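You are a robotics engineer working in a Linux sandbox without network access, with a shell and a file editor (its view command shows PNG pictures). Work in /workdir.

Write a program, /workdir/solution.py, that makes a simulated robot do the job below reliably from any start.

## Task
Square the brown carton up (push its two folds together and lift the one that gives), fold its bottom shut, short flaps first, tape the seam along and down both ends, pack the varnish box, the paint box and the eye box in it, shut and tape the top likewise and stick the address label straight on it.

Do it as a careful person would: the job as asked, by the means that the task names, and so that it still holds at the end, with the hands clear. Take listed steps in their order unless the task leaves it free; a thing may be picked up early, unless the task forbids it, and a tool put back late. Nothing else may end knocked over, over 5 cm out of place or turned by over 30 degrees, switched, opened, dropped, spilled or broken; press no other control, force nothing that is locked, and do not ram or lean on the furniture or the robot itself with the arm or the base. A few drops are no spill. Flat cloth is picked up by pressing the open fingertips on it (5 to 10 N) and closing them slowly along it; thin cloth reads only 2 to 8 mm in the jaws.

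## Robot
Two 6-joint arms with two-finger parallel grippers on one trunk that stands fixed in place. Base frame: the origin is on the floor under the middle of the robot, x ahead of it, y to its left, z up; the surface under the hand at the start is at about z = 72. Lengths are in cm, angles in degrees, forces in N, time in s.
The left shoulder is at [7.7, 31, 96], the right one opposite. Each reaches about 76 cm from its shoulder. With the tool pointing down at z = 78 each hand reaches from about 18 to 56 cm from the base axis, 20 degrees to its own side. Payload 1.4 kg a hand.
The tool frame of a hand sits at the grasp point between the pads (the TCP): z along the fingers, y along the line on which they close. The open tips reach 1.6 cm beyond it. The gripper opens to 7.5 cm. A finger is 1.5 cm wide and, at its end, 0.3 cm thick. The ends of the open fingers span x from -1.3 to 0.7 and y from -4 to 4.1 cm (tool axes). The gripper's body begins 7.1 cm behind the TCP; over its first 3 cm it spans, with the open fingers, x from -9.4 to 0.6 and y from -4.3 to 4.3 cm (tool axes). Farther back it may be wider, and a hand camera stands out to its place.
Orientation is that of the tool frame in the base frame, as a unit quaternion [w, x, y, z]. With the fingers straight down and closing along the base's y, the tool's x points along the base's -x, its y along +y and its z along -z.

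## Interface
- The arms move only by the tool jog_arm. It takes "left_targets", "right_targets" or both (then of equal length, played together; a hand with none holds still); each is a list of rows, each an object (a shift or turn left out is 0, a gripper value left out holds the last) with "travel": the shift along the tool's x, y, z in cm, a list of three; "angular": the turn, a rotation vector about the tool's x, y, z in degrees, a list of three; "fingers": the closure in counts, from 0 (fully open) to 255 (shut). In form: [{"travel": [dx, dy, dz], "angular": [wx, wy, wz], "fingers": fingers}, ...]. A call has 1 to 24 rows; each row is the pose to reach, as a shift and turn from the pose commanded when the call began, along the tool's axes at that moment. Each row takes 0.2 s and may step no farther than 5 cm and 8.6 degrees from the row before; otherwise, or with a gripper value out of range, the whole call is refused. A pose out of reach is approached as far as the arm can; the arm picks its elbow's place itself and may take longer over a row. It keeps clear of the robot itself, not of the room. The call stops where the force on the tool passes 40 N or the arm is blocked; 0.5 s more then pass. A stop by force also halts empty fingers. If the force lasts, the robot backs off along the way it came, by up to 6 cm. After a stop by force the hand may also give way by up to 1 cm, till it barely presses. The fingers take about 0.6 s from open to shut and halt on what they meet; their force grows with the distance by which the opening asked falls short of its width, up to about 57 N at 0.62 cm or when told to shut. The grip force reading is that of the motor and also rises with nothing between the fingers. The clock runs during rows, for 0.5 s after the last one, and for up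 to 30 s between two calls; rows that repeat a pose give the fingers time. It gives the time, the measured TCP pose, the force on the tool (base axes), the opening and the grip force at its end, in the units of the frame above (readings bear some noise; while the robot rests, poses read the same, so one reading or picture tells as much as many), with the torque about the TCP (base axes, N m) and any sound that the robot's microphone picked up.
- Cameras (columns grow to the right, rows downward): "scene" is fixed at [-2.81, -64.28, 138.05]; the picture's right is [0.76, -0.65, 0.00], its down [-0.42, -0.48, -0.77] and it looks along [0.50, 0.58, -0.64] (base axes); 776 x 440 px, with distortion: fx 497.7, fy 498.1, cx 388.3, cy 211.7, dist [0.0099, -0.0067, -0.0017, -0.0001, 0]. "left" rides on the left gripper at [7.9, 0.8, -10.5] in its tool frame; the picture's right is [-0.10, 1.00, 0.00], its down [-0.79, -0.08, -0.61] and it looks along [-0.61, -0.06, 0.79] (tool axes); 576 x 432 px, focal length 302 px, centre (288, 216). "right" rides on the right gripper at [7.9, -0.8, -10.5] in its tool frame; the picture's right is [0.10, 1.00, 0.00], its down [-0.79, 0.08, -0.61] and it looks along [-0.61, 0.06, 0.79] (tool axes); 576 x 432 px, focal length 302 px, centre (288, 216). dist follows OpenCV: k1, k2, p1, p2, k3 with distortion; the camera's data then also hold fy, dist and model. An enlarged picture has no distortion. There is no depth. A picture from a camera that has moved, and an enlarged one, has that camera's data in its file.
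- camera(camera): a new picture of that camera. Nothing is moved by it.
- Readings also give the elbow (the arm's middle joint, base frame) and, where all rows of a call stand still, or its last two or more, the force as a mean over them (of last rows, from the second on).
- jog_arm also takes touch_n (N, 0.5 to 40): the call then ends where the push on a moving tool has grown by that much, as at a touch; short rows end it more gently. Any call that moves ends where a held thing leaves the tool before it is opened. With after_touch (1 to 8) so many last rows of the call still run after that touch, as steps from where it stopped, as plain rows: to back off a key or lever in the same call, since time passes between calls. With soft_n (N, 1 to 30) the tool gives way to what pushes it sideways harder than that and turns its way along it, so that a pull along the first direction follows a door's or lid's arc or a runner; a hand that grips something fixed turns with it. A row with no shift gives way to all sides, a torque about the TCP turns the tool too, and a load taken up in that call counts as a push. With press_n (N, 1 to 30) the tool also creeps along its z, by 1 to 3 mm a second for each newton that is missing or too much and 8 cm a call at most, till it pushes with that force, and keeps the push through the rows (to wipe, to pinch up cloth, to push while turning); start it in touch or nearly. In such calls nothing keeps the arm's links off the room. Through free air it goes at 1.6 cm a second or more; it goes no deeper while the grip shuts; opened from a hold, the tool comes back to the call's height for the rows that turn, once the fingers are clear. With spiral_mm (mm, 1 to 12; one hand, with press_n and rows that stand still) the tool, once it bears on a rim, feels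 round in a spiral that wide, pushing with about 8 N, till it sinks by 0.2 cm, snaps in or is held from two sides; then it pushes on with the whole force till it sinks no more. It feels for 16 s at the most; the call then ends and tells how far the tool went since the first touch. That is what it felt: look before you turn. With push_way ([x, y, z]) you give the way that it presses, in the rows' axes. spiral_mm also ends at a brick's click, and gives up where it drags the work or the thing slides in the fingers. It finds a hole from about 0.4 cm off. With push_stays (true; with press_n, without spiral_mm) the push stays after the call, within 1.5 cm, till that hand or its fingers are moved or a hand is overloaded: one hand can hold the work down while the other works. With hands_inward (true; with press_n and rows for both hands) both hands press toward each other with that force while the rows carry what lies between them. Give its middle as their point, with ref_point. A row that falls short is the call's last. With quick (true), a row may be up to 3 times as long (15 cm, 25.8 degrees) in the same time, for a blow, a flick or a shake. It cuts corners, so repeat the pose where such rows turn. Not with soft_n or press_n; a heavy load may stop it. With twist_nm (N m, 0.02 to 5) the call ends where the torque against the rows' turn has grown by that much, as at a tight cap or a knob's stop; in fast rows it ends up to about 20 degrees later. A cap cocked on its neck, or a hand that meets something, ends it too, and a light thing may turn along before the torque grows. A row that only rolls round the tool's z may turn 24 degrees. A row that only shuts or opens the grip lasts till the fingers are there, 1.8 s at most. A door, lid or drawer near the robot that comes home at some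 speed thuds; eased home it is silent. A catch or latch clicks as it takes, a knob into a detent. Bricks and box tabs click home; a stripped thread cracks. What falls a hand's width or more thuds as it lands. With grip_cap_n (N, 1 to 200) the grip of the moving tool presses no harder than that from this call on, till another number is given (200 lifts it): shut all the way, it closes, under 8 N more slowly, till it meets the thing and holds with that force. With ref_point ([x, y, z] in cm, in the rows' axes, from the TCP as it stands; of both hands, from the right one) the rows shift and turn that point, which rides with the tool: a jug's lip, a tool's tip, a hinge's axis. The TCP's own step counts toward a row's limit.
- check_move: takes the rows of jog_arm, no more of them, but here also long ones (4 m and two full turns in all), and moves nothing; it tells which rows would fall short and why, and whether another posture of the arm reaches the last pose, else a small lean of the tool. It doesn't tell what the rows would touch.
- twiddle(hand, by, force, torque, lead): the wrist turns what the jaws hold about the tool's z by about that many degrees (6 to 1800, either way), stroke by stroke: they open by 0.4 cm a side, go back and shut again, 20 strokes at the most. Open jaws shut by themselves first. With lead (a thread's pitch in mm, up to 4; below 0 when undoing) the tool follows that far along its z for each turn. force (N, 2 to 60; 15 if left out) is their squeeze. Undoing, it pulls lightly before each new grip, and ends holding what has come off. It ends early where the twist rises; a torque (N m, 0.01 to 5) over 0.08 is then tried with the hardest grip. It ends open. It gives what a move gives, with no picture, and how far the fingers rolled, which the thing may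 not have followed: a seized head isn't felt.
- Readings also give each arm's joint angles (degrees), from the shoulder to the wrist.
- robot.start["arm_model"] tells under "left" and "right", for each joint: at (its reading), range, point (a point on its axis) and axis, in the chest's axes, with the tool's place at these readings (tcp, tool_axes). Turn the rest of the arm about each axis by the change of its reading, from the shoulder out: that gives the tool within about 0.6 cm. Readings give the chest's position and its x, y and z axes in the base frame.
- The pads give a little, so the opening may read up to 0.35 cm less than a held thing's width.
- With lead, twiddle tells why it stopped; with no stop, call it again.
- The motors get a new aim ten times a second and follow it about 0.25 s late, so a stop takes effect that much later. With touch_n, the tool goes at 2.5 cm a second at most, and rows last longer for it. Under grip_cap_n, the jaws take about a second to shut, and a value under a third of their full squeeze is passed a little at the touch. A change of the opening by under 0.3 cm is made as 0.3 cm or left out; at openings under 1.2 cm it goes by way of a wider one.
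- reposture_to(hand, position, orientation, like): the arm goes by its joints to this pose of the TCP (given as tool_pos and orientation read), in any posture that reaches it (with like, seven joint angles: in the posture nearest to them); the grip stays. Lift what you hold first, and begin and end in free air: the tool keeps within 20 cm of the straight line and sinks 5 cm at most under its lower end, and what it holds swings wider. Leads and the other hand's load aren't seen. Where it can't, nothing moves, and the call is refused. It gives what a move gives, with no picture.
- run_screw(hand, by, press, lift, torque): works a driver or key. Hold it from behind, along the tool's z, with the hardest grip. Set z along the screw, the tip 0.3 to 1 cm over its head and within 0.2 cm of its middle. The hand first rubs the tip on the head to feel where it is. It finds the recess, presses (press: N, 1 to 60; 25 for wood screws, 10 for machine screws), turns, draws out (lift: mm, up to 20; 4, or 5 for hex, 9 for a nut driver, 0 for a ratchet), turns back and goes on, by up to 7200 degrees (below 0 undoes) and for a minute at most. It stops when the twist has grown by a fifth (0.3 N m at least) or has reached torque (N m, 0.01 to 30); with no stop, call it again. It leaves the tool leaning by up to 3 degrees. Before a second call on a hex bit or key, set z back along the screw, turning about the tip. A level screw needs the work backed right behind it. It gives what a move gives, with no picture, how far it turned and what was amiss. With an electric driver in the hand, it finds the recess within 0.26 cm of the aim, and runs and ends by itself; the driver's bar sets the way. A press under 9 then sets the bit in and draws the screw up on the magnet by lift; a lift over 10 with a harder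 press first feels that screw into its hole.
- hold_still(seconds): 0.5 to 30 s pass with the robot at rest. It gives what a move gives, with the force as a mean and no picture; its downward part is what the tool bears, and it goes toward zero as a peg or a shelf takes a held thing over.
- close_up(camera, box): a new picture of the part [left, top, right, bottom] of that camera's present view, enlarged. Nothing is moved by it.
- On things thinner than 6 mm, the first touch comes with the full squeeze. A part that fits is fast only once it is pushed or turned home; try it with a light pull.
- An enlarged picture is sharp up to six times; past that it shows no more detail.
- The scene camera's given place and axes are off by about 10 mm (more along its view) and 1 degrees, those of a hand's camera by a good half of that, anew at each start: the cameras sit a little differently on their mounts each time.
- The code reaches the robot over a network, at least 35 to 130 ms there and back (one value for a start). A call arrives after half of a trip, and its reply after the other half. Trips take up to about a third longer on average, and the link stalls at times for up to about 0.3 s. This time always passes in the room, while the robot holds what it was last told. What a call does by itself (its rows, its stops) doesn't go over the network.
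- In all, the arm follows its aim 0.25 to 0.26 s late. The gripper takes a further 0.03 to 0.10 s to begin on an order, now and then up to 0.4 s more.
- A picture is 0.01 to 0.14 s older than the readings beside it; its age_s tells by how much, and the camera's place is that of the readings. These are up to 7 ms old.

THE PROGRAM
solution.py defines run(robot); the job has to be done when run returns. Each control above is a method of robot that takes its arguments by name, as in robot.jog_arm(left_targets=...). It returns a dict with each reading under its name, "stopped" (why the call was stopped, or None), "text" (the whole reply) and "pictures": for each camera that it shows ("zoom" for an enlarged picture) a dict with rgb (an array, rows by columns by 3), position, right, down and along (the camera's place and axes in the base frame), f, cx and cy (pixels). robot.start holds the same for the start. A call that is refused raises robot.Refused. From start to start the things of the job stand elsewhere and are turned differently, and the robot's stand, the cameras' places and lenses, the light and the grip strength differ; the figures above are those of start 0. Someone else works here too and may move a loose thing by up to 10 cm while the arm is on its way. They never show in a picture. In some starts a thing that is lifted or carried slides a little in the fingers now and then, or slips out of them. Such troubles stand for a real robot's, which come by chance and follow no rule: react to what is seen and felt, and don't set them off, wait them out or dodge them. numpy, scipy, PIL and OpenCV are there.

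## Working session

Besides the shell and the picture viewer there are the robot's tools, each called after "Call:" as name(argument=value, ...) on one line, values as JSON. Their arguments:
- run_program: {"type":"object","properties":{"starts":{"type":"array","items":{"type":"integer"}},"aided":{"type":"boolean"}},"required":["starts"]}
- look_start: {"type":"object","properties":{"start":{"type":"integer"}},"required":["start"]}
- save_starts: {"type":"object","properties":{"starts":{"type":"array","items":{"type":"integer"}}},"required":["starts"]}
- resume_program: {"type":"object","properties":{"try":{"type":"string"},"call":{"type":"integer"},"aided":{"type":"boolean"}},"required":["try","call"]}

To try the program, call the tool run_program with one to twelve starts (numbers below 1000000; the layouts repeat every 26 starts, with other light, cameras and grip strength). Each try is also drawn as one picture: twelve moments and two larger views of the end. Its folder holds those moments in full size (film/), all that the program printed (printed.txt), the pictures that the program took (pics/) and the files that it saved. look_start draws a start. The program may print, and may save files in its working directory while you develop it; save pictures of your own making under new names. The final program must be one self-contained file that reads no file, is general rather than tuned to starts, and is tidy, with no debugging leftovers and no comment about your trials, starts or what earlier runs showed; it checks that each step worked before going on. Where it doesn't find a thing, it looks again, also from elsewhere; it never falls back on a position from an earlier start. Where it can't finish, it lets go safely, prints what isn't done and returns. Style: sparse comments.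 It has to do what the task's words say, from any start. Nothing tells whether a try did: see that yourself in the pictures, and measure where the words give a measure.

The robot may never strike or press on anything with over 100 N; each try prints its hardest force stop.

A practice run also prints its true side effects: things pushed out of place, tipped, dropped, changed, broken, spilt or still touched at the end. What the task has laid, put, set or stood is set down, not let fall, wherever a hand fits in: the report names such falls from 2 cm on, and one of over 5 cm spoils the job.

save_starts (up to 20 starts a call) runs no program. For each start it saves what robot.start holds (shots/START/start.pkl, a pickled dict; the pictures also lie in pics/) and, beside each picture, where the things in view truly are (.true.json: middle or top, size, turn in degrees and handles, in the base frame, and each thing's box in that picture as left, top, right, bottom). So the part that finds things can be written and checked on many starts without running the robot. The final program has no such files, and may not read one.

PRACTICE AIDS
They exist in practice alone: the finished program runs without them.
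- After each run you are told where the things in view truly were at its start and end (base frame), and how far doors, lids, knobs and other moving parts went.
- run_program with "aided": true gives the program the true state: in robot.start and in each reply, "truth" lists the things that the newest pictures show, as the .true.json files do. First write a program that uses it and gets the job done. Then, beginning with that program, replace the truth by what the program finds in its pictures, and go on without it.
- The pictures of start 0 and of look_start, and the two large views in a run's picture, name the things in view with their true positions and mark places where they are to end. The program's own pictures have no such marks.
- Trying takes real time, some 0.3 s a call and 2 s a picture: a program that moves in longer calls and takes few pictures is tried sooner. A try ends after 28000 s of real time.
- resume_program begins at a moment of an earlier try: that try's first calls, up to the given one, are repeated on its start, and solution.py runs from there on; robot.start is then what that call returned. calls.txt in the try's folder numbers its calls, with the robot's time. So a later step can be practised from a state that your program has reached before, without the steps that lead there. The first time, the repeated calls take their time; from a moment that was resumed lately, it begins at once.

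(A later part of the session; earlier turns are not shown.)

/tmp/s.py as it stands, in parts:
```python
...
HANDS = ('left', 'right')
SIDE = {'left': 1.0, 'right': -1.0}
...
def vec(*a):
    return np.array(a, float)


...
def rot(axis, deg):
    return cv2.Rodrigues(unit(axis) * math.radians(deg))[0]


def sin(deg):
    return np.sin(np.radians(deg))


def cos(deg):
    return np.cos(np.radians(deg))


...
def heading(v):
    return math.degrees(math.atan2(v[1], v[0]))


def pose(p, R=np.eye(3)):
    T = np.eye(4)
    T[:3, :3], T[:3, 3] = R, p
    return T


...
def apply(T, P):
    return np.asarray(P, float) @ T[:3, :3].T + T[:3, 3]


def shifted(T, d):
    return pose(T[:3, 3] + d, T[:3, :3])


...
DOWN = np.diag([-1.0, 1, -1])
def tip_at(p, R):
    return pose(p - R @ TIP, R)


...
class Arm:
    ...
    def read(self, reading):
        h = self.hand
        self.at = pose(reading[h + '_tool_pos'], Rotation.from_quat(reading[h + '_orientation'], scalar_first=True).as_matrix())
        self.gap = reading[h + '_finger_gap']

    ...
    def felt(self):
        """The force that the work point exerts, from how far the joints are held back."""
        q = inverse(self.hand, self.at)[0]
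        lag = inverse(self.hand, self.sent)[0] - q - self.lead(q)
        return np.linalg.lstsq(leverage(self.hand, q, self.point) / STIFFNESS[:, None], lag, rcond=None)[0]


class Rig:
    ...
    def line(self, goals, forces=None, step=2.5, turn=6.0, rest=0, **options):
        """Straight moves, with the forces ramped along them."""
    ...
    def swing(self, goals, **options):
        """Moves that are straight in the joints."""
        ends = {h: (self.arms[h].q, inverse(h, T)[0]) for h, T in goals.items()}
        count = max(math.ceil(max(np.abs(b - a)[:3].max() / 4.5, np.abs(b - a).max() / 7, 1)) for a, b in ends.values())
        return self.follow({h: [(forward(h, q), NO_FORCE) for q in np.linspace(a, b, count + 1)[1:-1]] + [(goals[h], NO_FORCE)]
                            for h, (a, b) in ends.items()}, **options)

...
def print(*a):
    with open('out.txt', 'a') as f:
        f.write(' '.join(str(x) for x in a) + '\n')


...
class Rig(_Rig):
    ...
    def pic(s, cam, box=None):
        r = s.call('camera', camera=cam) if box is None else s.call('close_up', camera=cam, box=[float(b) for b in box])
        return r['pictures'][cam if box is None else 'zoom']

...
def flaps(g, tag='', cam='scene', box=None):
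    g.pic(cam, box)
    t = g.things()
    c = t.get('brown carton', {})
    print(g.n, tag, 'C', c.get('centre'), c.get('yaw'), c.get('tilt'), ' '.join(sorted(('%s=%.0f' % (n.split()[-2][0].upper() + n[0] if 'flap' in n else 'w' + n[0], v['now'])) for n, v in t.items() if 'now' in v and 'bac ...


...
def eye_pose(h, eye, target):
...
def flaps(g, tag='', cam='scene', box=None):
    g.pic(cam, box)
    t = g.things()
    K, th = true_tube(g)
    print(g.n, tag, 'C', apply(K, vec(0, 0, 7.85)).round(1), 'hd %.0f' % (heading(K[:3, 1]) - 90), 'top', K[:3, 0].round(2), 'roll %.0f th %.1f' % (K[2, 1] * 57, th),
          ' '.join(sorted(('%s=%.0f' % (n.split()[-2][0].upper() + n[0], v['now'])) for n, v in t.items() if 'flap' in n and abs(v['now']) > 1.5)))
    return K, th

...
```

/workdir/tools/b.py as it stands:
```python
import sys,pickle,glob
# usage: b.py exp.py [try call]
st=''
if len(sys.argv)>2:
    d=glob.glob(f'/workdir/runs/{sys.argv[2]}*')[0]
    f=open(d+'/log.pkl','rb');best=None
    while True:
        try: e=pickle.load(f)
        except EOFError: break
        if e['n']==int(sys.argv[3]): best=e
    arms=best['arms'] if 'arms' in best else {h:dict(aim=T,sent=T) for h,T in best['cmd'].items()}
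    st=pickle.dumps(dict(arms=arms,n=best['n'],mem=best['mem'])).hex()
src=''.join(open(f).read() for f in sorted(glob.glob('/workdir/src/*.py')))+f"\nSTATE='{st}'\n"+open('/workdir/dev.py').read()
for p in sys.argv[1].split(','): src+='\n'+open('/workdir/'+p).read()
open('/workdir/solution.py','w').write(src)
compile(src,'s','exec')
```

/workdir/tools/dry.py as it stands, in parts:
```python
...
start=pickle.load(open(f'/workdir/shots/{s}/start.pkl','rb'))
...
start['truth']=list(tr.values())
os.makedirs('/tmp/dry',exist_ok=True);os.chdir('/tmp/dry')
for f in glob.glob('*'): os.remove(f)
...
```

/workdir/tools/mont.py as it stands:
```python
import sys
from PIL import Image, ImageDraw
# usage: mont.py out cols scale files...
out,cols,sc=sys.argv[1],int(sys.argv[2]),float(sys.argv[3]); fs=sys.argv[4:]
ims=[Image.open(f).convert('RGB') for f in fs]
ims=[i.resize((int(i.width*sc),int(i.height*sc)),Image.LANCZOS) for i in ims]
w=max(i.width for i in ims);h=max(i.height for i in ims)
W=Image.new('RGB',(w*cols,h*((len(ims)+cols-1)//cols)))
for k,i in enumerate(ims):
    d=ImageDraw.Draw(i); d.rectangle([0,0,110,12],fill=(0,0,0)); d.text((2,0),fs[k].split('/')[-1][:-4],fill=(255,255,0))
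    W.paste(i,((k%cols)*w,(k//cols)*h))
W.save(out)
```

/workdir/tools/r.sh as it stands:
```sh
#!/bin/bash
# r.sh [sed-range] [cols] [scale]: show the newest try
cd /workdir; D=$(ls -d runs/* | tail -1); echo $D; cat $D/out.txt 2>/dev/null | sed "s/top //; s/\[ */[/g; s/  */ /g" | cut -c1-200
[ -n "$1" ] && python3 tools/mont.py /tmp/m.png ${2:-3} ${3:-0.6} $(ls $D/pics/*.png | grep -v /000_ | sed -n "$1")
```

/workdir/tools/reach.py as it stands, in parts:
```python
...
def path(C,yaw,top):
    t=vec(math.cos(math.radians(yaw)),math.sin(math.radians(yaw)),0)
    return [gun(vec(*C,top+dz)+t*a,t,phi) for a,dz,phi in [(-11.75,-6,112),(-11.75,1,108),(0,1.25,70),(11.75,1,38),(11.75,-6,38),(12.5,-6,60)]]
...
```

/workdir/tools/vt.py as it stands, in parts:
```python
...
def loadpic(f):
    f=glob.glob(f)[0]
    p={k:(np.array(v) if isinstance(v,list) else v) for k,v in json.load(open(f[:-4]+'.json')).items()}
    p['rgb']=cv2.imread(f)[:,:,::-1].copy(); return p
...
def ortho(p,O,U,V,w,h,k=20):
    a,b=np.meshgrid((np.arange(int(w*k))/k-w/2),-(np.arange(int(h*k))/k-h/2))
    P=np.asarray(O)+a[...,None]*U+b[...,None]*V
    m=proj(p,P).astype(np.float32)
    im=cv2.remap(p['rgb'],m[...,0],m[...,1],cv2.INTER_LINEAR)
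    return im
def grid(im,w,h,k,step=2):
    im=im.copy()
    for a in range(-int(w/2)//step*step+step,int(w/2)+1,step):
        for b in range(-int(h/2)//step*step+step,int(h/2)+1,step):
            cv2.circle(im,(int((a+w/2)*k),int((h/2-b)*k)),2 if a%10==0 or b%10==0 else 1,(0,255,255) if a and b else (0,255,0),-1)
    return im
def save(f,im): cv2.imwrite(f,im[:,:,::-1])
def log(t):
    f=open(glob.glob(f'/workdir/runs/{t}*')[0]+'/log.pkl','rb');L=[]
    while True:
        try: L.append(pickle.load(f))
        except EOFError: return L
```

```bash
cd /workdir && tools/r.sh
```

```text
runs/032_start30
36 closed C [38.9 -14.4 79.9] hd -0 [1. -0. 0.] roll -0 th 78.2 
42 lift C [38.4 -17.6 83.1] hd -1 [1. -0.02 -0.02] roll 2 th 105.0 
44 10 C [38.8 -17.6 85.4] hd -1 [0.99 -0.01 -0.17] roll 2 th 105.0 
 [-1.3 -5.6 1. ] [0.2 4.9 -0.1] [-19. 7. 153. -27. 32. -17.]
46 20 C [38.8 -17.7 87. ] hd -1 [0.94 -0.01 -0.33] roll 3 th 105.0 
 [-1.7 -4.7 1.7] [-0. 5.3 -0.5] [-18. 3. 144. -4. 35. -19.]
48 30 C [38.8 -17.7 88.3] hd -2 [0.87 -0. -0.49] roll 4 th 105.0 
 [-1. -5.6 1. ] [-0. 5.2 -0.2] [-17. 4. 134. 15. 38. -19.]
50 40 C [38.9 -17.7 89.2] hd -4 [0.79 0. -0.62] roll 5 th 105.0 
 [-1. -5.9 0.9] [0.3 5.1 -0.3] [-16. 8. 124. 30. 40. -20.]
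52 50 C [38.8 -17.7 89.6] hd -4 [0.68 0.01 -0.73] roll 5 th 105.0 
 [-1. -5.6 1. ] [0.3 5.4 -0.5] [-15. 13. 114. 43. 43. -19.]
54 60 C [38.9 -17.8 89.6] hd -5 [0.57 0.02 -0.82] roll 5 th 105.0 
 [-0.8 -5.3 1.1] [0.3 5.6 -0.2] [-14. 19. 105. 54. 46. -18.]
56 70 C [38.8 -17.7 89.1] hd -6 [0.45 0.04 -0.89] roll 5 th 105.1 
 [-0.9 -5.2 1.2] [0.2 5.6 -0.4] [-13. 27. 96. 63. 48. -17.]
58 80 C [38.8 -17.7 88.2] hd -7 [0.33 0.05 -0.94] roll 6 th 105.2 
 [-0.6 -5.6 1. ] [-0. 5.4 -0.1] [-12. 34. 88. 71. 50. -15.]
60 90 C [38.8 -17.7 86.9] hd -7 [0.22 0.07 -0.97] roll 5 th 105.2 
 [-0.6 -5.7 1. ] [-0.2 5.8 -0.5] [-11. 43. 79. 79. 51. -14.]
63 back C [38.6 -17.7 83.2] hd -1 [1. -0.02 0. ] roll 3 th 105.3 
67 wait C [39.3 -17. 79.9] hd -1 [1. -0.02 0. ] roll -0 th 78.7 
74 lift C [38.7 -16.7 83. ] hd -6 [0.99 -0.11 0.01] roll 1 th 92.9 
76 waited C [38.7 -16.8 83.1] hd -7 [0.99 -0.12 0.01] roll 2 th 93.1 
78 10 C [39.1 -17. 85.2] hd -7 [0.98 -0.11 -0.16] roll 1 th 92.7 
 [-1.9 -5.1 1.8] [-0.3 6.3 -1. ] [-29. 32. 144. -31. 18. 55.]
80 20 C [36.8 -19.6 83.4] hd -13 [0.98 -0.21 -0.02] roll 22 th 112.8 
 [-0.2 -4.4 0.5] [0.3 2.7 0.6] [-27. 25. 138. -3. 22. 50.]
82 hard C [37.5 -16.6 81.2] hd -12 [0.98 -0.2 -0.03] roll 7 th 71.4 Bf=2
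HALT the right hand cannot reach [34. -30. 80.] [-38. 60. 156. -94. 18. 69.] [('run', 430), ('trial', 406), ('line', 240), ('follow', 294)]
```

```bash
cd /workdir
cat > exp/e1.py <<'E'
def box_frame(g, tag=''):
    K, th = flaps(g, tag)
    C = apply(K, vec(0, -7.5 * cos(th), 7.85))
    return pose(vec(C[0], C[1], 72), rot(Z, heading(K[:3, 1]) - 90))


def lean_pose(B, h, p, lean, pitch, roll):
    s = SIDE[h]
    return tip_at(apply(B, p), B[:3, :3] @ rot(Y, pitch - 90) @ rot(X, -s * lean) @ DOWN @ rot(Z, s * roll))


@guarded
def run(g):
    L, R = g.left, g.right
    F = {h: a.force for h, a in g.arms.items()}
    g.line({h: shifted(a.aim, vec(0, 0, -1.8)) for h, a in g.arms.items()}, F, step=1)
    g.line({h: shifted(a.aim, vec(3, 0, -1.9)) for h, a in g.arms.items()}, F, step=0.7, rest=1); flaps(g, 'down')
    g.line({h: a.aim for h, a in g.arms.items()}, rest=1)
    g.line({h: shifted(a.aim, Y * SIDE[h] * 3.5) for h, a in g.arms.items()}, step=1)
    B = box_frame(g, 'free')
    rim = 17.2
    def at(a, r=5.5):
        return {h: lean_pose(B, h, vec(1.5, SIDE[h] * (10.7 - r * sin(a)), rim + r * cos(a)), np.interp(a, [0, 90, 135], [52, 35, 22]), np.interp(a, [0, 90, 135], [70, 75, 80]), 80) for h in HANDS}
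    g.swing(at(-35, 6.5)); flaps(g, 'by')
    for a in (0, 30, 60, 90, 115, 135, 150):
        g.line(at(a), step=1, rest=1); flaps(g, a); print('     ', L.felt().round(1), R.felt().round(1))
    g.line(at(90), step=1); flaps(g)
    g.line(at(30, 8), step=1); flaps(g)
E
python3 tools/b.py exp/e1.py 032_start30 60; python3 tools/dry.py 30
```

```text
HALT the right hand cannot reach [ 40. -38.  95.] [ -30.   26.   88.   87.   39. -125.] [('run', 412), ('swing', 247), ('follow', 294)]
calls 6 rows 16
```

```bash
cd /workdir && sed -i 's/\[70, 75, 80\]), 80)/[70, 75, 80]), 80 if h == "left" else 66)/' exp/e1.py; python3 tools/b.py exp/e1.py 032_start30 60; python3 tools/dry.py 30
```

```text
86  C [ 38.8 -14.5  79.9] hd 0 top [1. 0. 0.] roll -0 th 2.0 
calls 26 rows 72
```

Call:
resume_program(try="032_start30", call=60, aided=true)

```text
start 30: the program ran to its end; ended at 81 s after 27 calls; force stops 0; side effects: none; picture: runs/033_start30/film.png
truly, at the start (base frame, cm): brown carton middle [38.8, -14.5, 72.2], turned -90.0 degrees; varnish box middle [31.3, 28.8, 74.1], turned 90.0 degrees; brown carton inside top [34.3, -14.5, 79.8], turned -90.0 degrees; paint box middle [27.0, 3.2, 73.6], turned -145.0 degrees; eye box middle [27.3, 19.8, 73.4], turned -170.0 degrees; address label middle [50.3, 12.0, 79.5], turned -90.0 degrees; brown carton left wall middle [38.8, -11.5, 72.8], turned to 2.0 degrees (shut 90.0, open 0.0); brown carton left bottom flap middle [30.3, -11.5, 72.8], turned to 0.0 degrees (shut 90.0, open 0.0); brown carton front bottom flap middle [29.9, -14.5, 72.2], turned to 0.0 degrees (shut 90.0, open 0.0); brown carton left top flap middle [47.3, -11.5, 72.8], turned to 0.0 degrees (shut 90.0, open 0.0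); brown carton front top flap middle [47.7, -14.5, 72.2], turned to 0.0 degrees (shut 90.0, open 0.0); label feeder middle [52.9, 12.0, 75.7], turned -90.0 degrees; brown carton back wall middle [38.8, -29.5, 73.1], turned to 178.0 degrees (shut 90.0, open 0.0); brown carton back bottom flap middle [29.9, -29.5, 73.1], turned to 0.0 degrees (shut 90.0, open 0.0); brown carton back top flap middle [47.7, -29.5, 73.1], turned to 0.0 degrees (shut 90.0, open 0.0); brown carton right wall middle [38.8, -32.5, 72.4], turned to 2.0 degrees (shut 90.0, open 0.0)
truly, at the end (base frame, cm): brown carton middle [30.4, -23.3, 84.6], turned -98.0 degrees; varnish box middle [31.3, 28.8, 74.1], turned 90.0 degrees; brown carton inside top [38.0, -24.4, 89.1], turned -98.0 degrees; paint box middle [27.8, 0.9, 73.6], turned -155.0 degrees; eye box middle [27.3, 19.8, 73.4], turned -170.0 degrees; address label middle [50.3, 12.0, 79.5], turned -90.0 degrees; brown carton left bottom flap middle [39.3, -14.6, 93.1], turned to 1.3 degrees (shut 90.0, open 0.0); brown carton back bottom flap middle [45.5, -26.9, 93.5], turned to -1.5 degrees (shut 90.0, open 0.0); brown carton front bottom flap middle [30.4, -23.3, 93.5], turned to 0.8 degrees (shut 90.0, open 0.0); brown carton right bottom flap middle [37.0, -33.3, 92.3], turned to 39.6 degrees (shut 90.0, open 0.0); brown carton left wall middle [39.3, -14.5, 84.6], turned to 84.3 degrees (shut 90.0, open 0.0); brown carton back wall middle [45.4, -26.9, 84.6], turned to 95.7 degrees (shut 90.0, open 0.0); brown carton right wall middle [36.4, -35.7, 84.6], turned to 84.3 degrees (shut 90.0, open 0.0); brown carton left top flap middle [39.3, -14.5, 76.2], turned to 0.0 degrees (shut 90.0, open 0.0); brown carton back top flap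 middle [45.3, -26.9, 75.8], turned to 1.3 degrees (shut 90.0, open 0.0); brown carton front top flap middle [30.4, -23.3, 75.8], turned to 0.8 degrees (shut 90.0, open 0.0)
truly, parts that move: brown carton left wall turns from 90 (shut) to 0 (open) degrees: 2 at the start, 2 to 118.5 on the way, 84.3 at the end; brown carton left bottom flap turns from 90 (shut) to 0 (open) degrees: 0 at the start, -0.1 to 14.5 on the way, 1.3 at the end; brown carton front bottom flap turns from 90 (shut) to 0 (open) degrees: 0 at the start, 0 to 0.9 on the way, 0.8 at the end; brown carton left top flap turns from 90 (shut) to 0 (open) degrees: 0 at the start, 0 to 0 on the way, 0 at the end; brown carton front top flap turns from 90 (shut) to 0 (open) degrees: 0 at the start, 0 to 1 on the way, 0.8 at the end; brown carton back wall turns from 90 (shut) to 0 (open) degrees: 178 at the start, 61.5 to 178 on the way, 95.7 at the end; brown carton back bottom flap turns from 90 (shut) to 0 (open) degrees: 0 at the start, -3 to 0 on the way, -1.5 at the end; brown carton back top flap turns from 90 (shut) to 0 (open) degrees: 0 at the start, 0 to 3.5 on the way, 1.3 at the end
```

```bash
cd /workdir && tools/r.sh 1,12p 4 0.55
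```

```text
runs/033_start30
63 down C [39.8 -19.7 84.7] hd -18 [-0. 0.01 -1. ] roll 1 th 118.5 
66 free C [39.9 -15.6 84.6] hd -12 [0. -0. -1.] roll 0 th 91.3 
69 by C [39.9 -15.6 84.6] hd -12 [-0. 0. -1.] roll 0 th 91.3 
71 0 C [39.9 -15.5 84.6] hd -12 [0. -0. -1.] roll 0 th 89.6 
 [-0.1 0.3 0.3] [-0.1 -0. -0.1]
73 30 C [39.9 -15.5 84.6] hd -12 [0. 0. -1.] roll 0 th 89.5 Bl=11 Br=19
 [-1. -3.3 -0.7] [0.3 3. -1.3]
75 60 C [39.9 -15.5 84.6] hd -11 [0. -0. -1.] roll 0 th 84.1 Bb=-3 Bl=10 Br=48
 [-1.7 -5.1 -1. ] [0.7 4.1 -2.8]
77 90 C [39.3 -18.4 84.6] hd -10 [0. 0. -1.] roll 0 th 87.4 Bl=14 Br=83
 [-1. -4.7 -3.2] [0.4 3.3 -2.6]
79 115 C [37.8 -24. 84.6] hd -8 [-0. 0. -1.] roll 0 th 84.3 Bl=2 Br=40
 [0.1 0.4 -0.9] [0.1 -0. 0. ]
81 135 C [38.1 -24.3 84.6] hd -8 [0. 0. -1.] roll 0 th 85.4 Bl=5 Br=40 Tb=4
 [1.7 0.2 -4.8] [0. -0.1 -0.3]
83 150 C [38. -24.4 84.6] hd -8 [0. 0. -1.] roll 0 th 84.3 Br=40
 [0.5 0.3 -2.2] [-0.2 -0.1 0.7]
85 C [38. -24.4 84.6] hd -8 [0. 0. -1.] roll 0 th 84.3 Br=40
87 C [38. -24.4 84.6] hd -8 [0. 0. -1.] roll 0 th 84.3 Br=40
```

View /tmp/m.png

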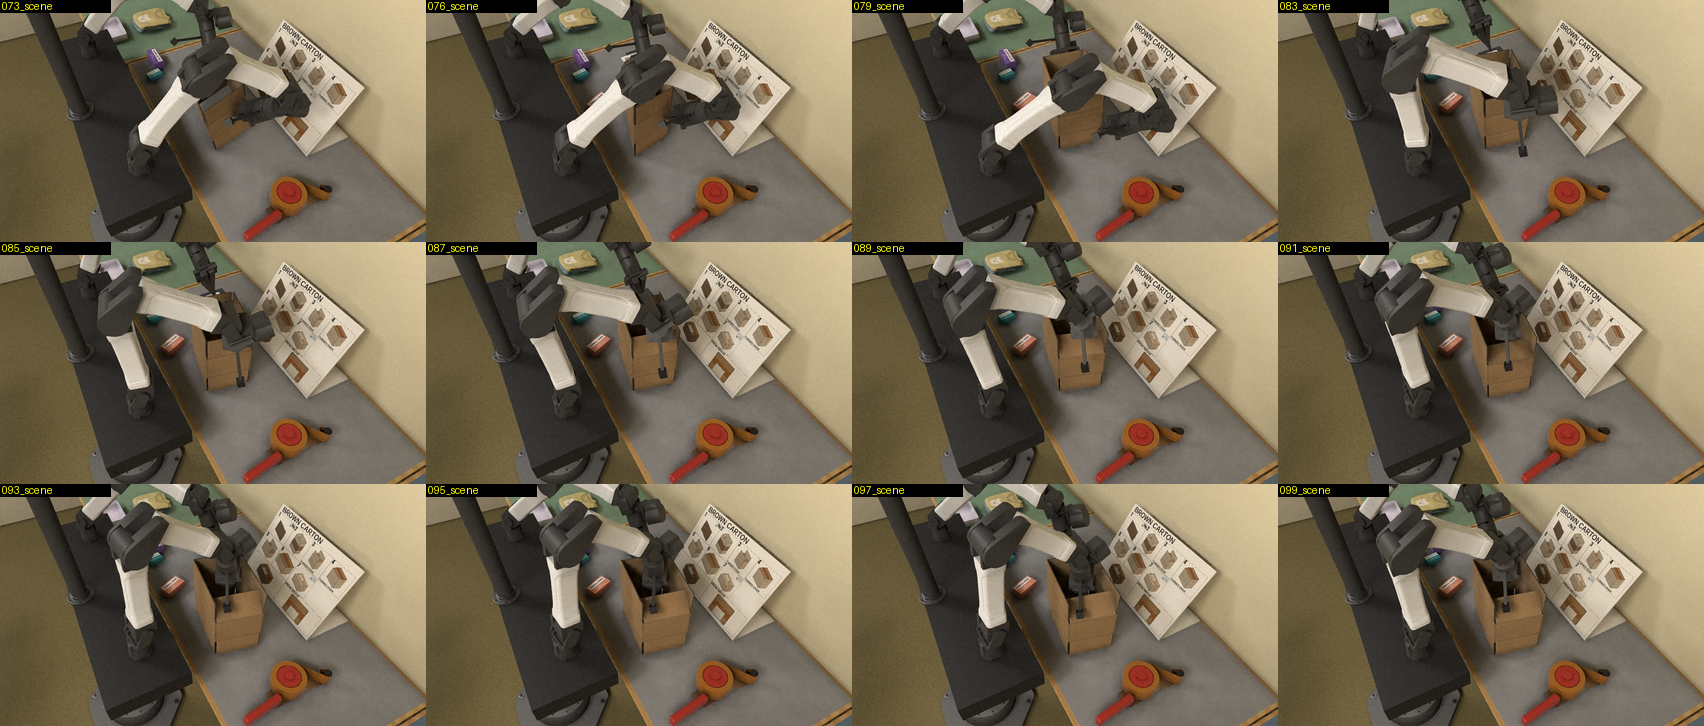

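```bash
cd /workdir
cat > exp/up.py <<'E'
def box_frame(g, tag=''):
    K, th = flaps(g, tag)
    C = apply(K, vec(0, -7.5 * cos(th), 7.85))
    return pose(vec(C[0], C[1], 72), rot(Z, heading(K[:3, 1]) - 90))


def lean_pose(B, h, p, lean, pitch, roll):
    s = SIDE[h]
    return tip_at(apply(B, p), B[:3, :3] @ rot(Y, pitch - 90) @ rot(X, -s * lean) @ DOWN @ rot(Z, s * roll))
E
cat > exp/e1.py <<'E'
@guarded
def run(g):
    L, R = g.left, g.right
    B = box_frame(g, 'free')
    g.swing({h: lean_pose(B, h, vec(0, SIDE[h] * 17, 30), 20, 60, 0) for h in HANDS})
    T = pose(vec(36, -14, 108), rot(Y, -50) @ DOWN)
    for r, eye in ((0, vec(27, 14, 116)), (80, vec(27, 14, 116))):
        g.swing(dict(right=T @ pose(vec(0, 0, 0), rot(Z, r)), left=eye_pose('left', eye, apply(T, vec(0, 0, -9)))), gaps=dict(right=0 if r == 0 else 4))
        g.pic('left'); g.pic('scene')
    g.swing({h: lean_pose(B, h, vec(0, SIDE[h] * 17, 30), 20, 60, 0) for h in HANDS}, gaps=dict(right=0))
    rim = 17.2
    def at(a, r, down=0):
        out = np.interp(a, [0, 45, 90], [2.4, 1.9, 0]) * vec(0, 1, -1)
        return {h: lean_pose(B, h, vec(2, SIDE[h] * (10.7 - r * sin(a) + out[1]), rim + r * cos(a) + out[2] - down), np.interp(a, [0, 90, 135], [0, 20, 22]), np.interp(a, [0, 90, 135], [68, 75, 80]), 80) for h in HANDS}
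    g.swing(at(0, 9.5)); flaps(g, 'by')
    for a, r, d in ((0, 7.5, 0), (0, 7.5, 1.8), (15, 7.5, 1.8), (30, 7.5, 1.8), (45, 7.3, 1.5), (70, 6.3, 1.2), (90, 5.5, 1), (115, 5.3, 1), (135, 5, 1), (140, 5, 2)):
        g.line(at(a, r, d), step=1, rest=1); flaps(g, a); print('     ', L.felt().round(1), R.felt().round(1))
    g.line(at(90, 5.5), step=1)
    g.line(at(30, 9), step=1); flaps(g)
E
python3 tools/b.py exp/up.py,exp/e1.py 033_start30 66
python3 - <<'E'
s=open('/workdir/tools/dry.py').read()
s=s.replace("os.makedirs('/tmp/dry'","""if os.path.exists('/workdir/tools/truth.pkl') and "STATE=''" not in src: start['truth']=pickle.load(open('/workdir/tools/truth.pkl','rb'))
os.makedirs('/tmp/dry'""")
open('/workdir/tools/dry.py','w').write(s)
s=open('/workdir/tools/b.py').read()
s=s.replace("        if e['n']==int(sys.argv[3]): best=e","        if e['n']==int(sys.argv[3]): best=e\n        if e['n']<=int(sys.argv[3]) and e['r'].get('truth'): pickle.dump(e['r']['truth'],open('/workdir/tools/truth.pkl','wb'))")
open('/workdir/tools/b.py','w').write(s)
E
python3 tools/b.py exp/up.py,exp/e1.py 033_start30 66; python3 tools/dry.py 30
```

```text
100  C [ 39.9 -15.6  84.6] hd -12 top [ 0. -0. -1.] roll 0 th 91.3 
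calls 34 rows 122
```

Call:
resume_program(try="033_start30", call=66, aided=true)

```text
start 30: the program ran to its end; ended at 96 s after 34 calls; force stops 0; side effects: order carton left bottom is still touched; picture: runs/034_start30/film.png
truly, at the start (base frame, cm): brown carton middle [38.8, -14.5, 72.2], turned -90.0 degrees; varnish box middle [31.3, 28.8, 74.1], turned 90.0 degrees; brown carton inside top [34.3, -14.5, 79.8], turned -90.0 degrees; paint box middle [27.0, 3.2, 73.6], turned -145.0 degrees; eye box middle [27.3, 19.8, 73.4], turned -170.0 degrees; address label middle [50.3, 12.0, 79.5], turned -90.0 degrees; brown carton left wall middle [38.8, -11.5, 72.8], turned to 2.0 degrees (shut 90.0, open 0.0); brown carton left bottom flap middle [30.3, -11.5, 72.8], turned to 0.0 degrees (shut 90.0, open 0.0); brown carton front bottom flap middle [29.9, -14.5, 72.2], turned to 0.0 degrees (shut 90.0, open 0.0); brown carton left top flap middle [47.3, -11.5, 72.8], turned to 0.0 degrees (shut 90.0, open 0.0); brown carton front top flap middle [47.7, -14.5, 72.2], turned to 0.0 degrees (shut 90.0, open 0.0); label feeder middle [52.9, 12.0, 75.7], turned -90.0 degrees; brown carton back wall middle [38.8, -29.5, 73.1], turned to 178.0 degrees (shut 90.0, open 0.0); brown carton back bottom flap middle [29.9, -29.5, 73.1], turned to 0.0 degrees (shut 90.0, open 0.0); brown carton back top flap middle [47.7, -29.5, 73.1], turned to 0.0 degrees (shut 90.0, open 0.0); brown carton right wall middle [38.8, -32.5, 72.4], turned to 2.0 degrees (shut 90.0, open 0.0)
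truly, at the end (base frame, cm): brown carton middle [31.6, -12.6, 84.6], turned -97.0 degrees; varnish box middle [31.3, 28.8, 74.1], turned 90.0 degrees; brown carton inside top [39.2, -13.6, 89.1], turned -97.0 degrees; paint box middle [27.8, 0.9, 73.6], turned -155.0 degrees; eye box middle [27.3, 19.8, 73.4], turned -170.0 degrees; address label middle [50.3, 12.0, 79.5], turned -90.0 degrees; brown carton left bottom flap middle [39.8, -5.6, 92.9], turned to 18.7 degrees (shut 90.0, open 0.0); brown carton right bottom flap middle [37.8, -24.8, 93.0], turned to 14.2 degrees (shut 90.0, open 0.0); brown carton back bottom flap middle [46.2, -17.5, 93.5], turned to -1.5 degrees (shut 90.0, open 0.0); brown carton left wall middle [40.2, -4.5, 84.6], turned to 78.2 degrees (shut 90.0, open 0.0); brown carton right wall middle [37.5, -25.7, 84.6], turned to 78.2 degrees (shut 90.0, open 0.0); brown carton front bottom flap middle [31.5, -12.6, 93.5], turned to -1.5 degrees (shut 90.0, open 0.0); brown carton back wall middle [46.1, -17.5, 84.6], turned to 101.8 degrees (shut 90.0, open 0.0); brown carton left top flap middle [40.2, -4.5, 76.2], turned to 0.0 degrees (shut 90.0, open 0.0); brown carton right top flap middle [37.5, -25.7, 76.2], turned to -0.0 degrees (shut 90.0, open 0.0); brown carton back top flap middle [46.1, -17.5, 75.8], turned to 0.1 degrees (shut 90.0, open 0.0)
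truly, parts that move: brown carton left wall turns from 90 (shut) to 0 (open) degrees: 2 at the start, 2 to 118.5 on the way, 78.2 at the end; brown carton left bottom flap turns from 90 (shut) to 0 (open) degrees: 0 at the start, -0.1 to 35.4 on the way, 18.7 at the end; brown carton front bottom flap turns from 90 (shut) to 0 (open) degrees: 0 at the start, -2.4 to 0.8 on the way, -1.5 at the end; brown carton left top flap turns from 90 (shut) to 0 (open) degrees: 0 at the start, 0 to 0 on the way, 0 at the end; brown carton front top flap turns from 90 (shut) to 0 (open) degrees: 0 at the start, -3.9 to 1.1 on the way, 0.5 at the end; brown carton back wall turns from 90 (shut) to 0 (open) degrees: 178 at the start, 61.5 to 178 on the way, 101.8 at the end; brown carton back bottom flap turns from 90 (shut) to 0 (open) degrees: 0 at the start, -1.5 to 0 on the way, -1.5 at the end; brown carton back top flap turns from 90 (shut) to 0 (open) degrees: 0 at the start, 0 to 4.4 on the way, 0.1 at the end
```

```bash
cd /workdir && tools/r.sh 2,5p 2 1.1
```

```text
runs/034_start30
67 free C [39.9 -15.6 84.6] hd -12 [-0. 0. -1.] roll 0 th 91.3 
77 by C [39.9 -15.6 84.6] hd -12 [-0. 0. -1.] roll 0 th 91.3 
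79 0 C [40.2 -15.5 84.6] hd -11 [-0. 0. -1.] roll 0 th 90.7 
 [1. -0.1 -2.9] [0.4 -0.2 -1. ]
81 0 C [41.1 -15.5 84.6] hd -11 [-0. 0. -1.] roll -0 th 89.8 Bl=2 Br=2 Tf=-2
 [0.9 -0.1 -6. ] [0.5 -0.5 -5.3]
83 15 C [41.1 -15.5 84.6] hd -11 [-0. 0. -1.] roll -0 th 89.8 Bl=10 Br=12
 [0.3 -0.9 -5.6] [0.6 1. -5.1]
STOP 84 stopped in row 3 (left hand): the arm was blocked (hand on something outside); the commanded pose is now the m
85 30 C [41.3 -15.4 84.8] hd -12 [-0.03 0.01 -1. ] roll -0 th 89.6 Bl=11 Br=12
 [0. 0. -0.1] [0.1 -0.1 -0.2]
87 45 C [41.2 -15.1 84.6] hd -12 [-0. 0. -1.] roll 0 th 88.4 Bl=19 Br=16
 [0. -4.7 -9.3] [3.5 4.8 -11.4]
89 70 C [40.8 -14.1 84.6] hd -11 [0. 0. -1.] roll 0 th 84.6 Bl=35 Br=30 Tb=2
 [-1.2 -6. -8.1] [3.9 6.3 -11.9]
91 90 C [40.8 -14.1 84.6] hd -11 [0. -0. -1.] roll 0 th 84.5 Bl=34 Br=30 Tb=2
 [-1.2 -8.2 -9.4] [4.8 8.4 -13.1]
93 115 C [40.8 -14.1 84.6] hd -11 [0. -0. -1.] roll 0 th 84.5 Bl=35 Br=31 Tb=2
 [-1.6 -8.1 -10.5] [6.1 8.4 -16.8]
95 135 C [41.1 -14.2 84.6] hd -11 [-0. 0. -1.] roll 0 th 84.5 Br=28 Tf=-2
 [-1.1 -7.9 -12. ] [6.8 7.5 -19.7]
97 140 C [42. -14.3 84.6] hd -11 [-0.01 0. -1. ] roll -0 th 84.3 Br=29 Tf=-4
 [-0.6 -8. -13.8] [7.9 7. -22.3]
100 C [39.2 -13.6 84.6] hd -7 [0. -0. -1.] roll -0 th 78.2 Bl=19 Br=14
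```

View /tmp/m.png

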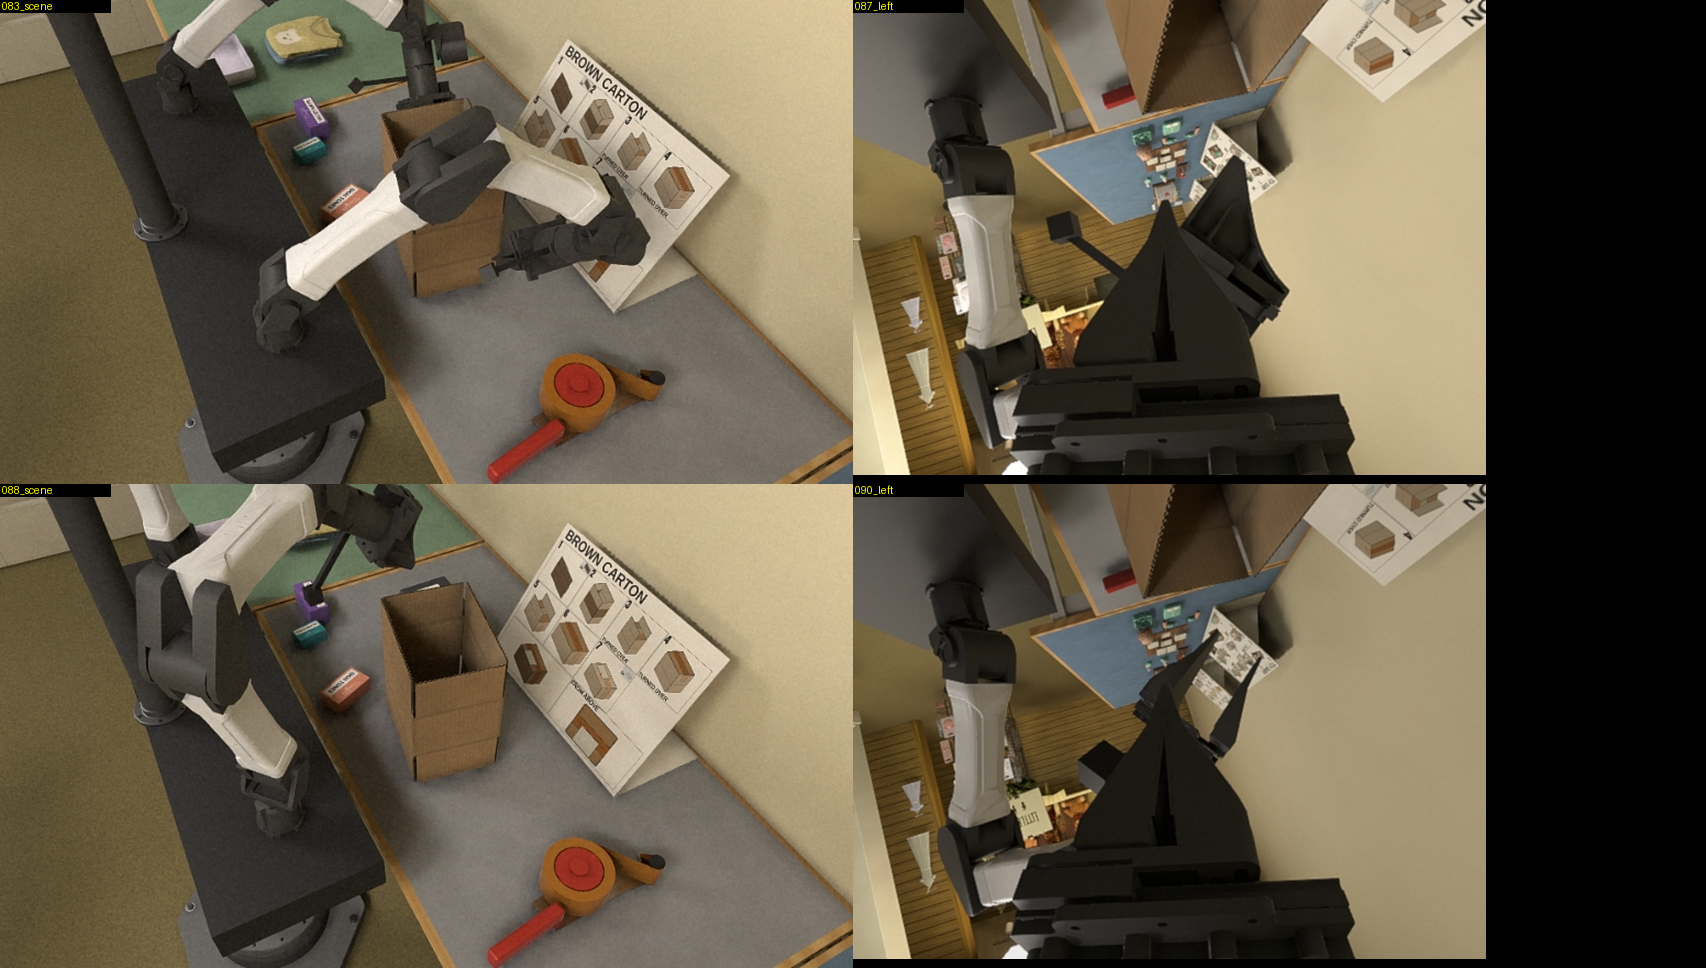

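```bash
cd /workdir && cat > /tmp/a.py <<'E'
import sys; sys.path.insert(0,'/workdir/tools')
from vt import *
import glob
L=log('034')
E=[e for e in L if e['pics']]
fs=sorted(glob.glob('runs/034_start30/pics/*.png'))
ims=[]
def view(k,h,U,V,o,w=30,hh=40):
    e=E[k];p=loadpic(fs[k]);T=e['arms'][h]['at']
    im=ortho(p,(T@np.r_[o,1])[:3],T[:3,:3]@U,T[:3,:3]@V,w,hh,14)
    im=(255*(im/255.)**0.55).astype(np.uint8)
    ims.append(grid(im,w,hh,14,2))
print([f[-13:] for f in fs[:6]],[e['n'] for e in E[:6]])
view(1,'right',X,-Z,vec(0,0,-10)); view(3,'right',Y,-Z,vec(0,0,-10))
L=log('027');E=[e for e in L if e['pics']];fs=sorted(glob.glob('runs/027_start25/pics/*.png'))
L=log('033');E=[e for e in L if e['pics']];fs=sorted(glob.glob('runs/033_start30/pics/*.png'))
view(1,'right',Y,-Z,vec(0,0,-10)); view(3,'right',X,-Z,vec(0,0,-10))
save('/tmp/m.png',np.hstack(ims))
E
python3 /tmp/a.py
```

```text
['082_scene.png', '083_scene.png', '/087_left.png', '088_scene.png', '/090_left.png', '091_scene.png'] [67, 70, 71, 73, 74, 77]
```

View /tmp/m.png

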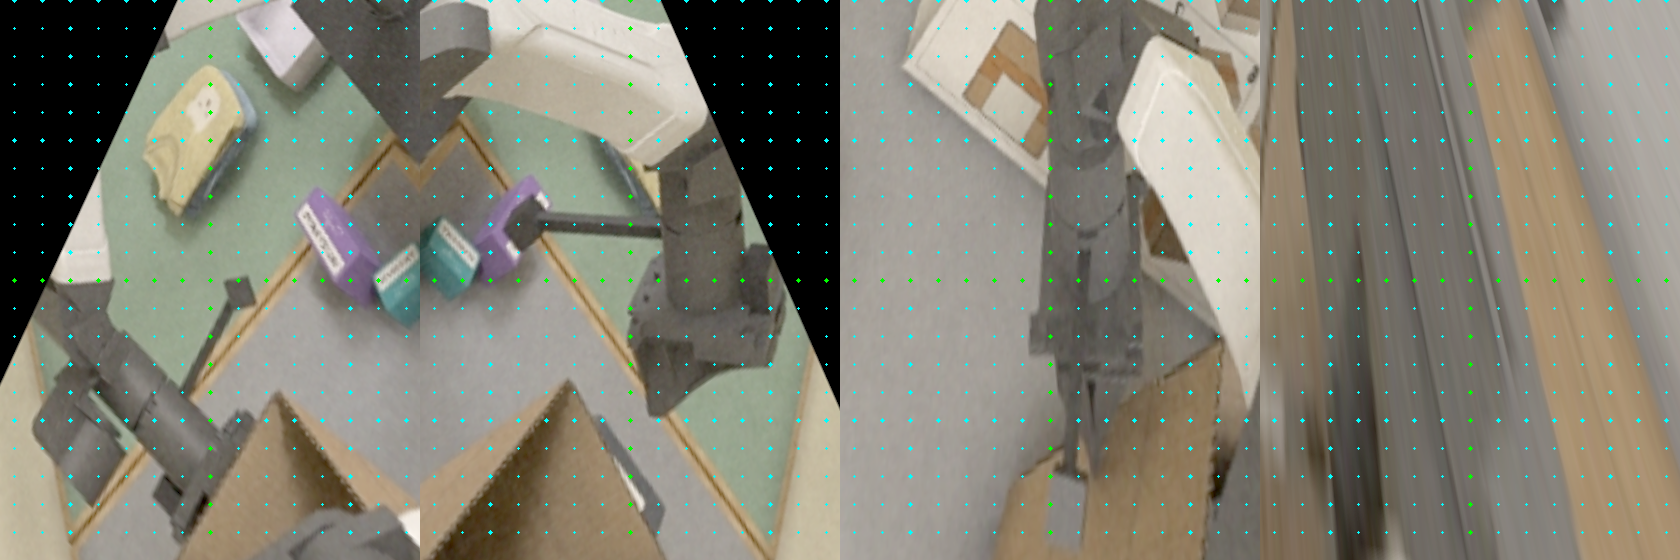

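```bash
cd /workdir && cat > /tmp/a.py <<'E'
import sys; sys.path.insert(0,'/workdir/tools')
from vt import *
import glob
ims=[]
def view(run,k,h,U,V,o,w=28,hh=36):
    E=[e for e in log(run) if e['pics']];fs=sorted(glob.glob(f'runs/{run}*/pics/*.png'))[-len(E):]
    e=E[k];p=loadpic(fs[k]);T=e['arms'][h]['at']
    im=ortho(p,(T@np.r_[o,1])[:3],T[:3,:3]@U,T[:3,:3]@V,w,hh,15)
    im=(255*(im/255.)**0.55).astype(np.uint8)
    ims.append(grid(im,w,hh,15,2)); print(fs[k],T[:3,:3].T@(p['position']-T[:3,3]))
view('034',1,'right',X,-Z,vec(0,0,-10)); view('034',3,'right',Y,-Z,vec(0,0,-10))
view('034',2,'left',X,-Z,vec(0,0,-10)); view('034',0,'right',X,-Z,vec(0,0,-10))
save('/tmp/m.png',np.hstack(ims))
E
python3 /tmp/a.py
```

```text
runs/034_start30/pics/087_left.png [  0.19  28.34 -11.43]
runs/034_start30/pics/090_left.png [ 27.69   5.06 -11.94]
runs/034_start30/pics/088_scene.png [-103.17  -27.32   22.85]
runs/034_start30/pics/083_scene.png [ 59.37   4.01 -94.13]
```

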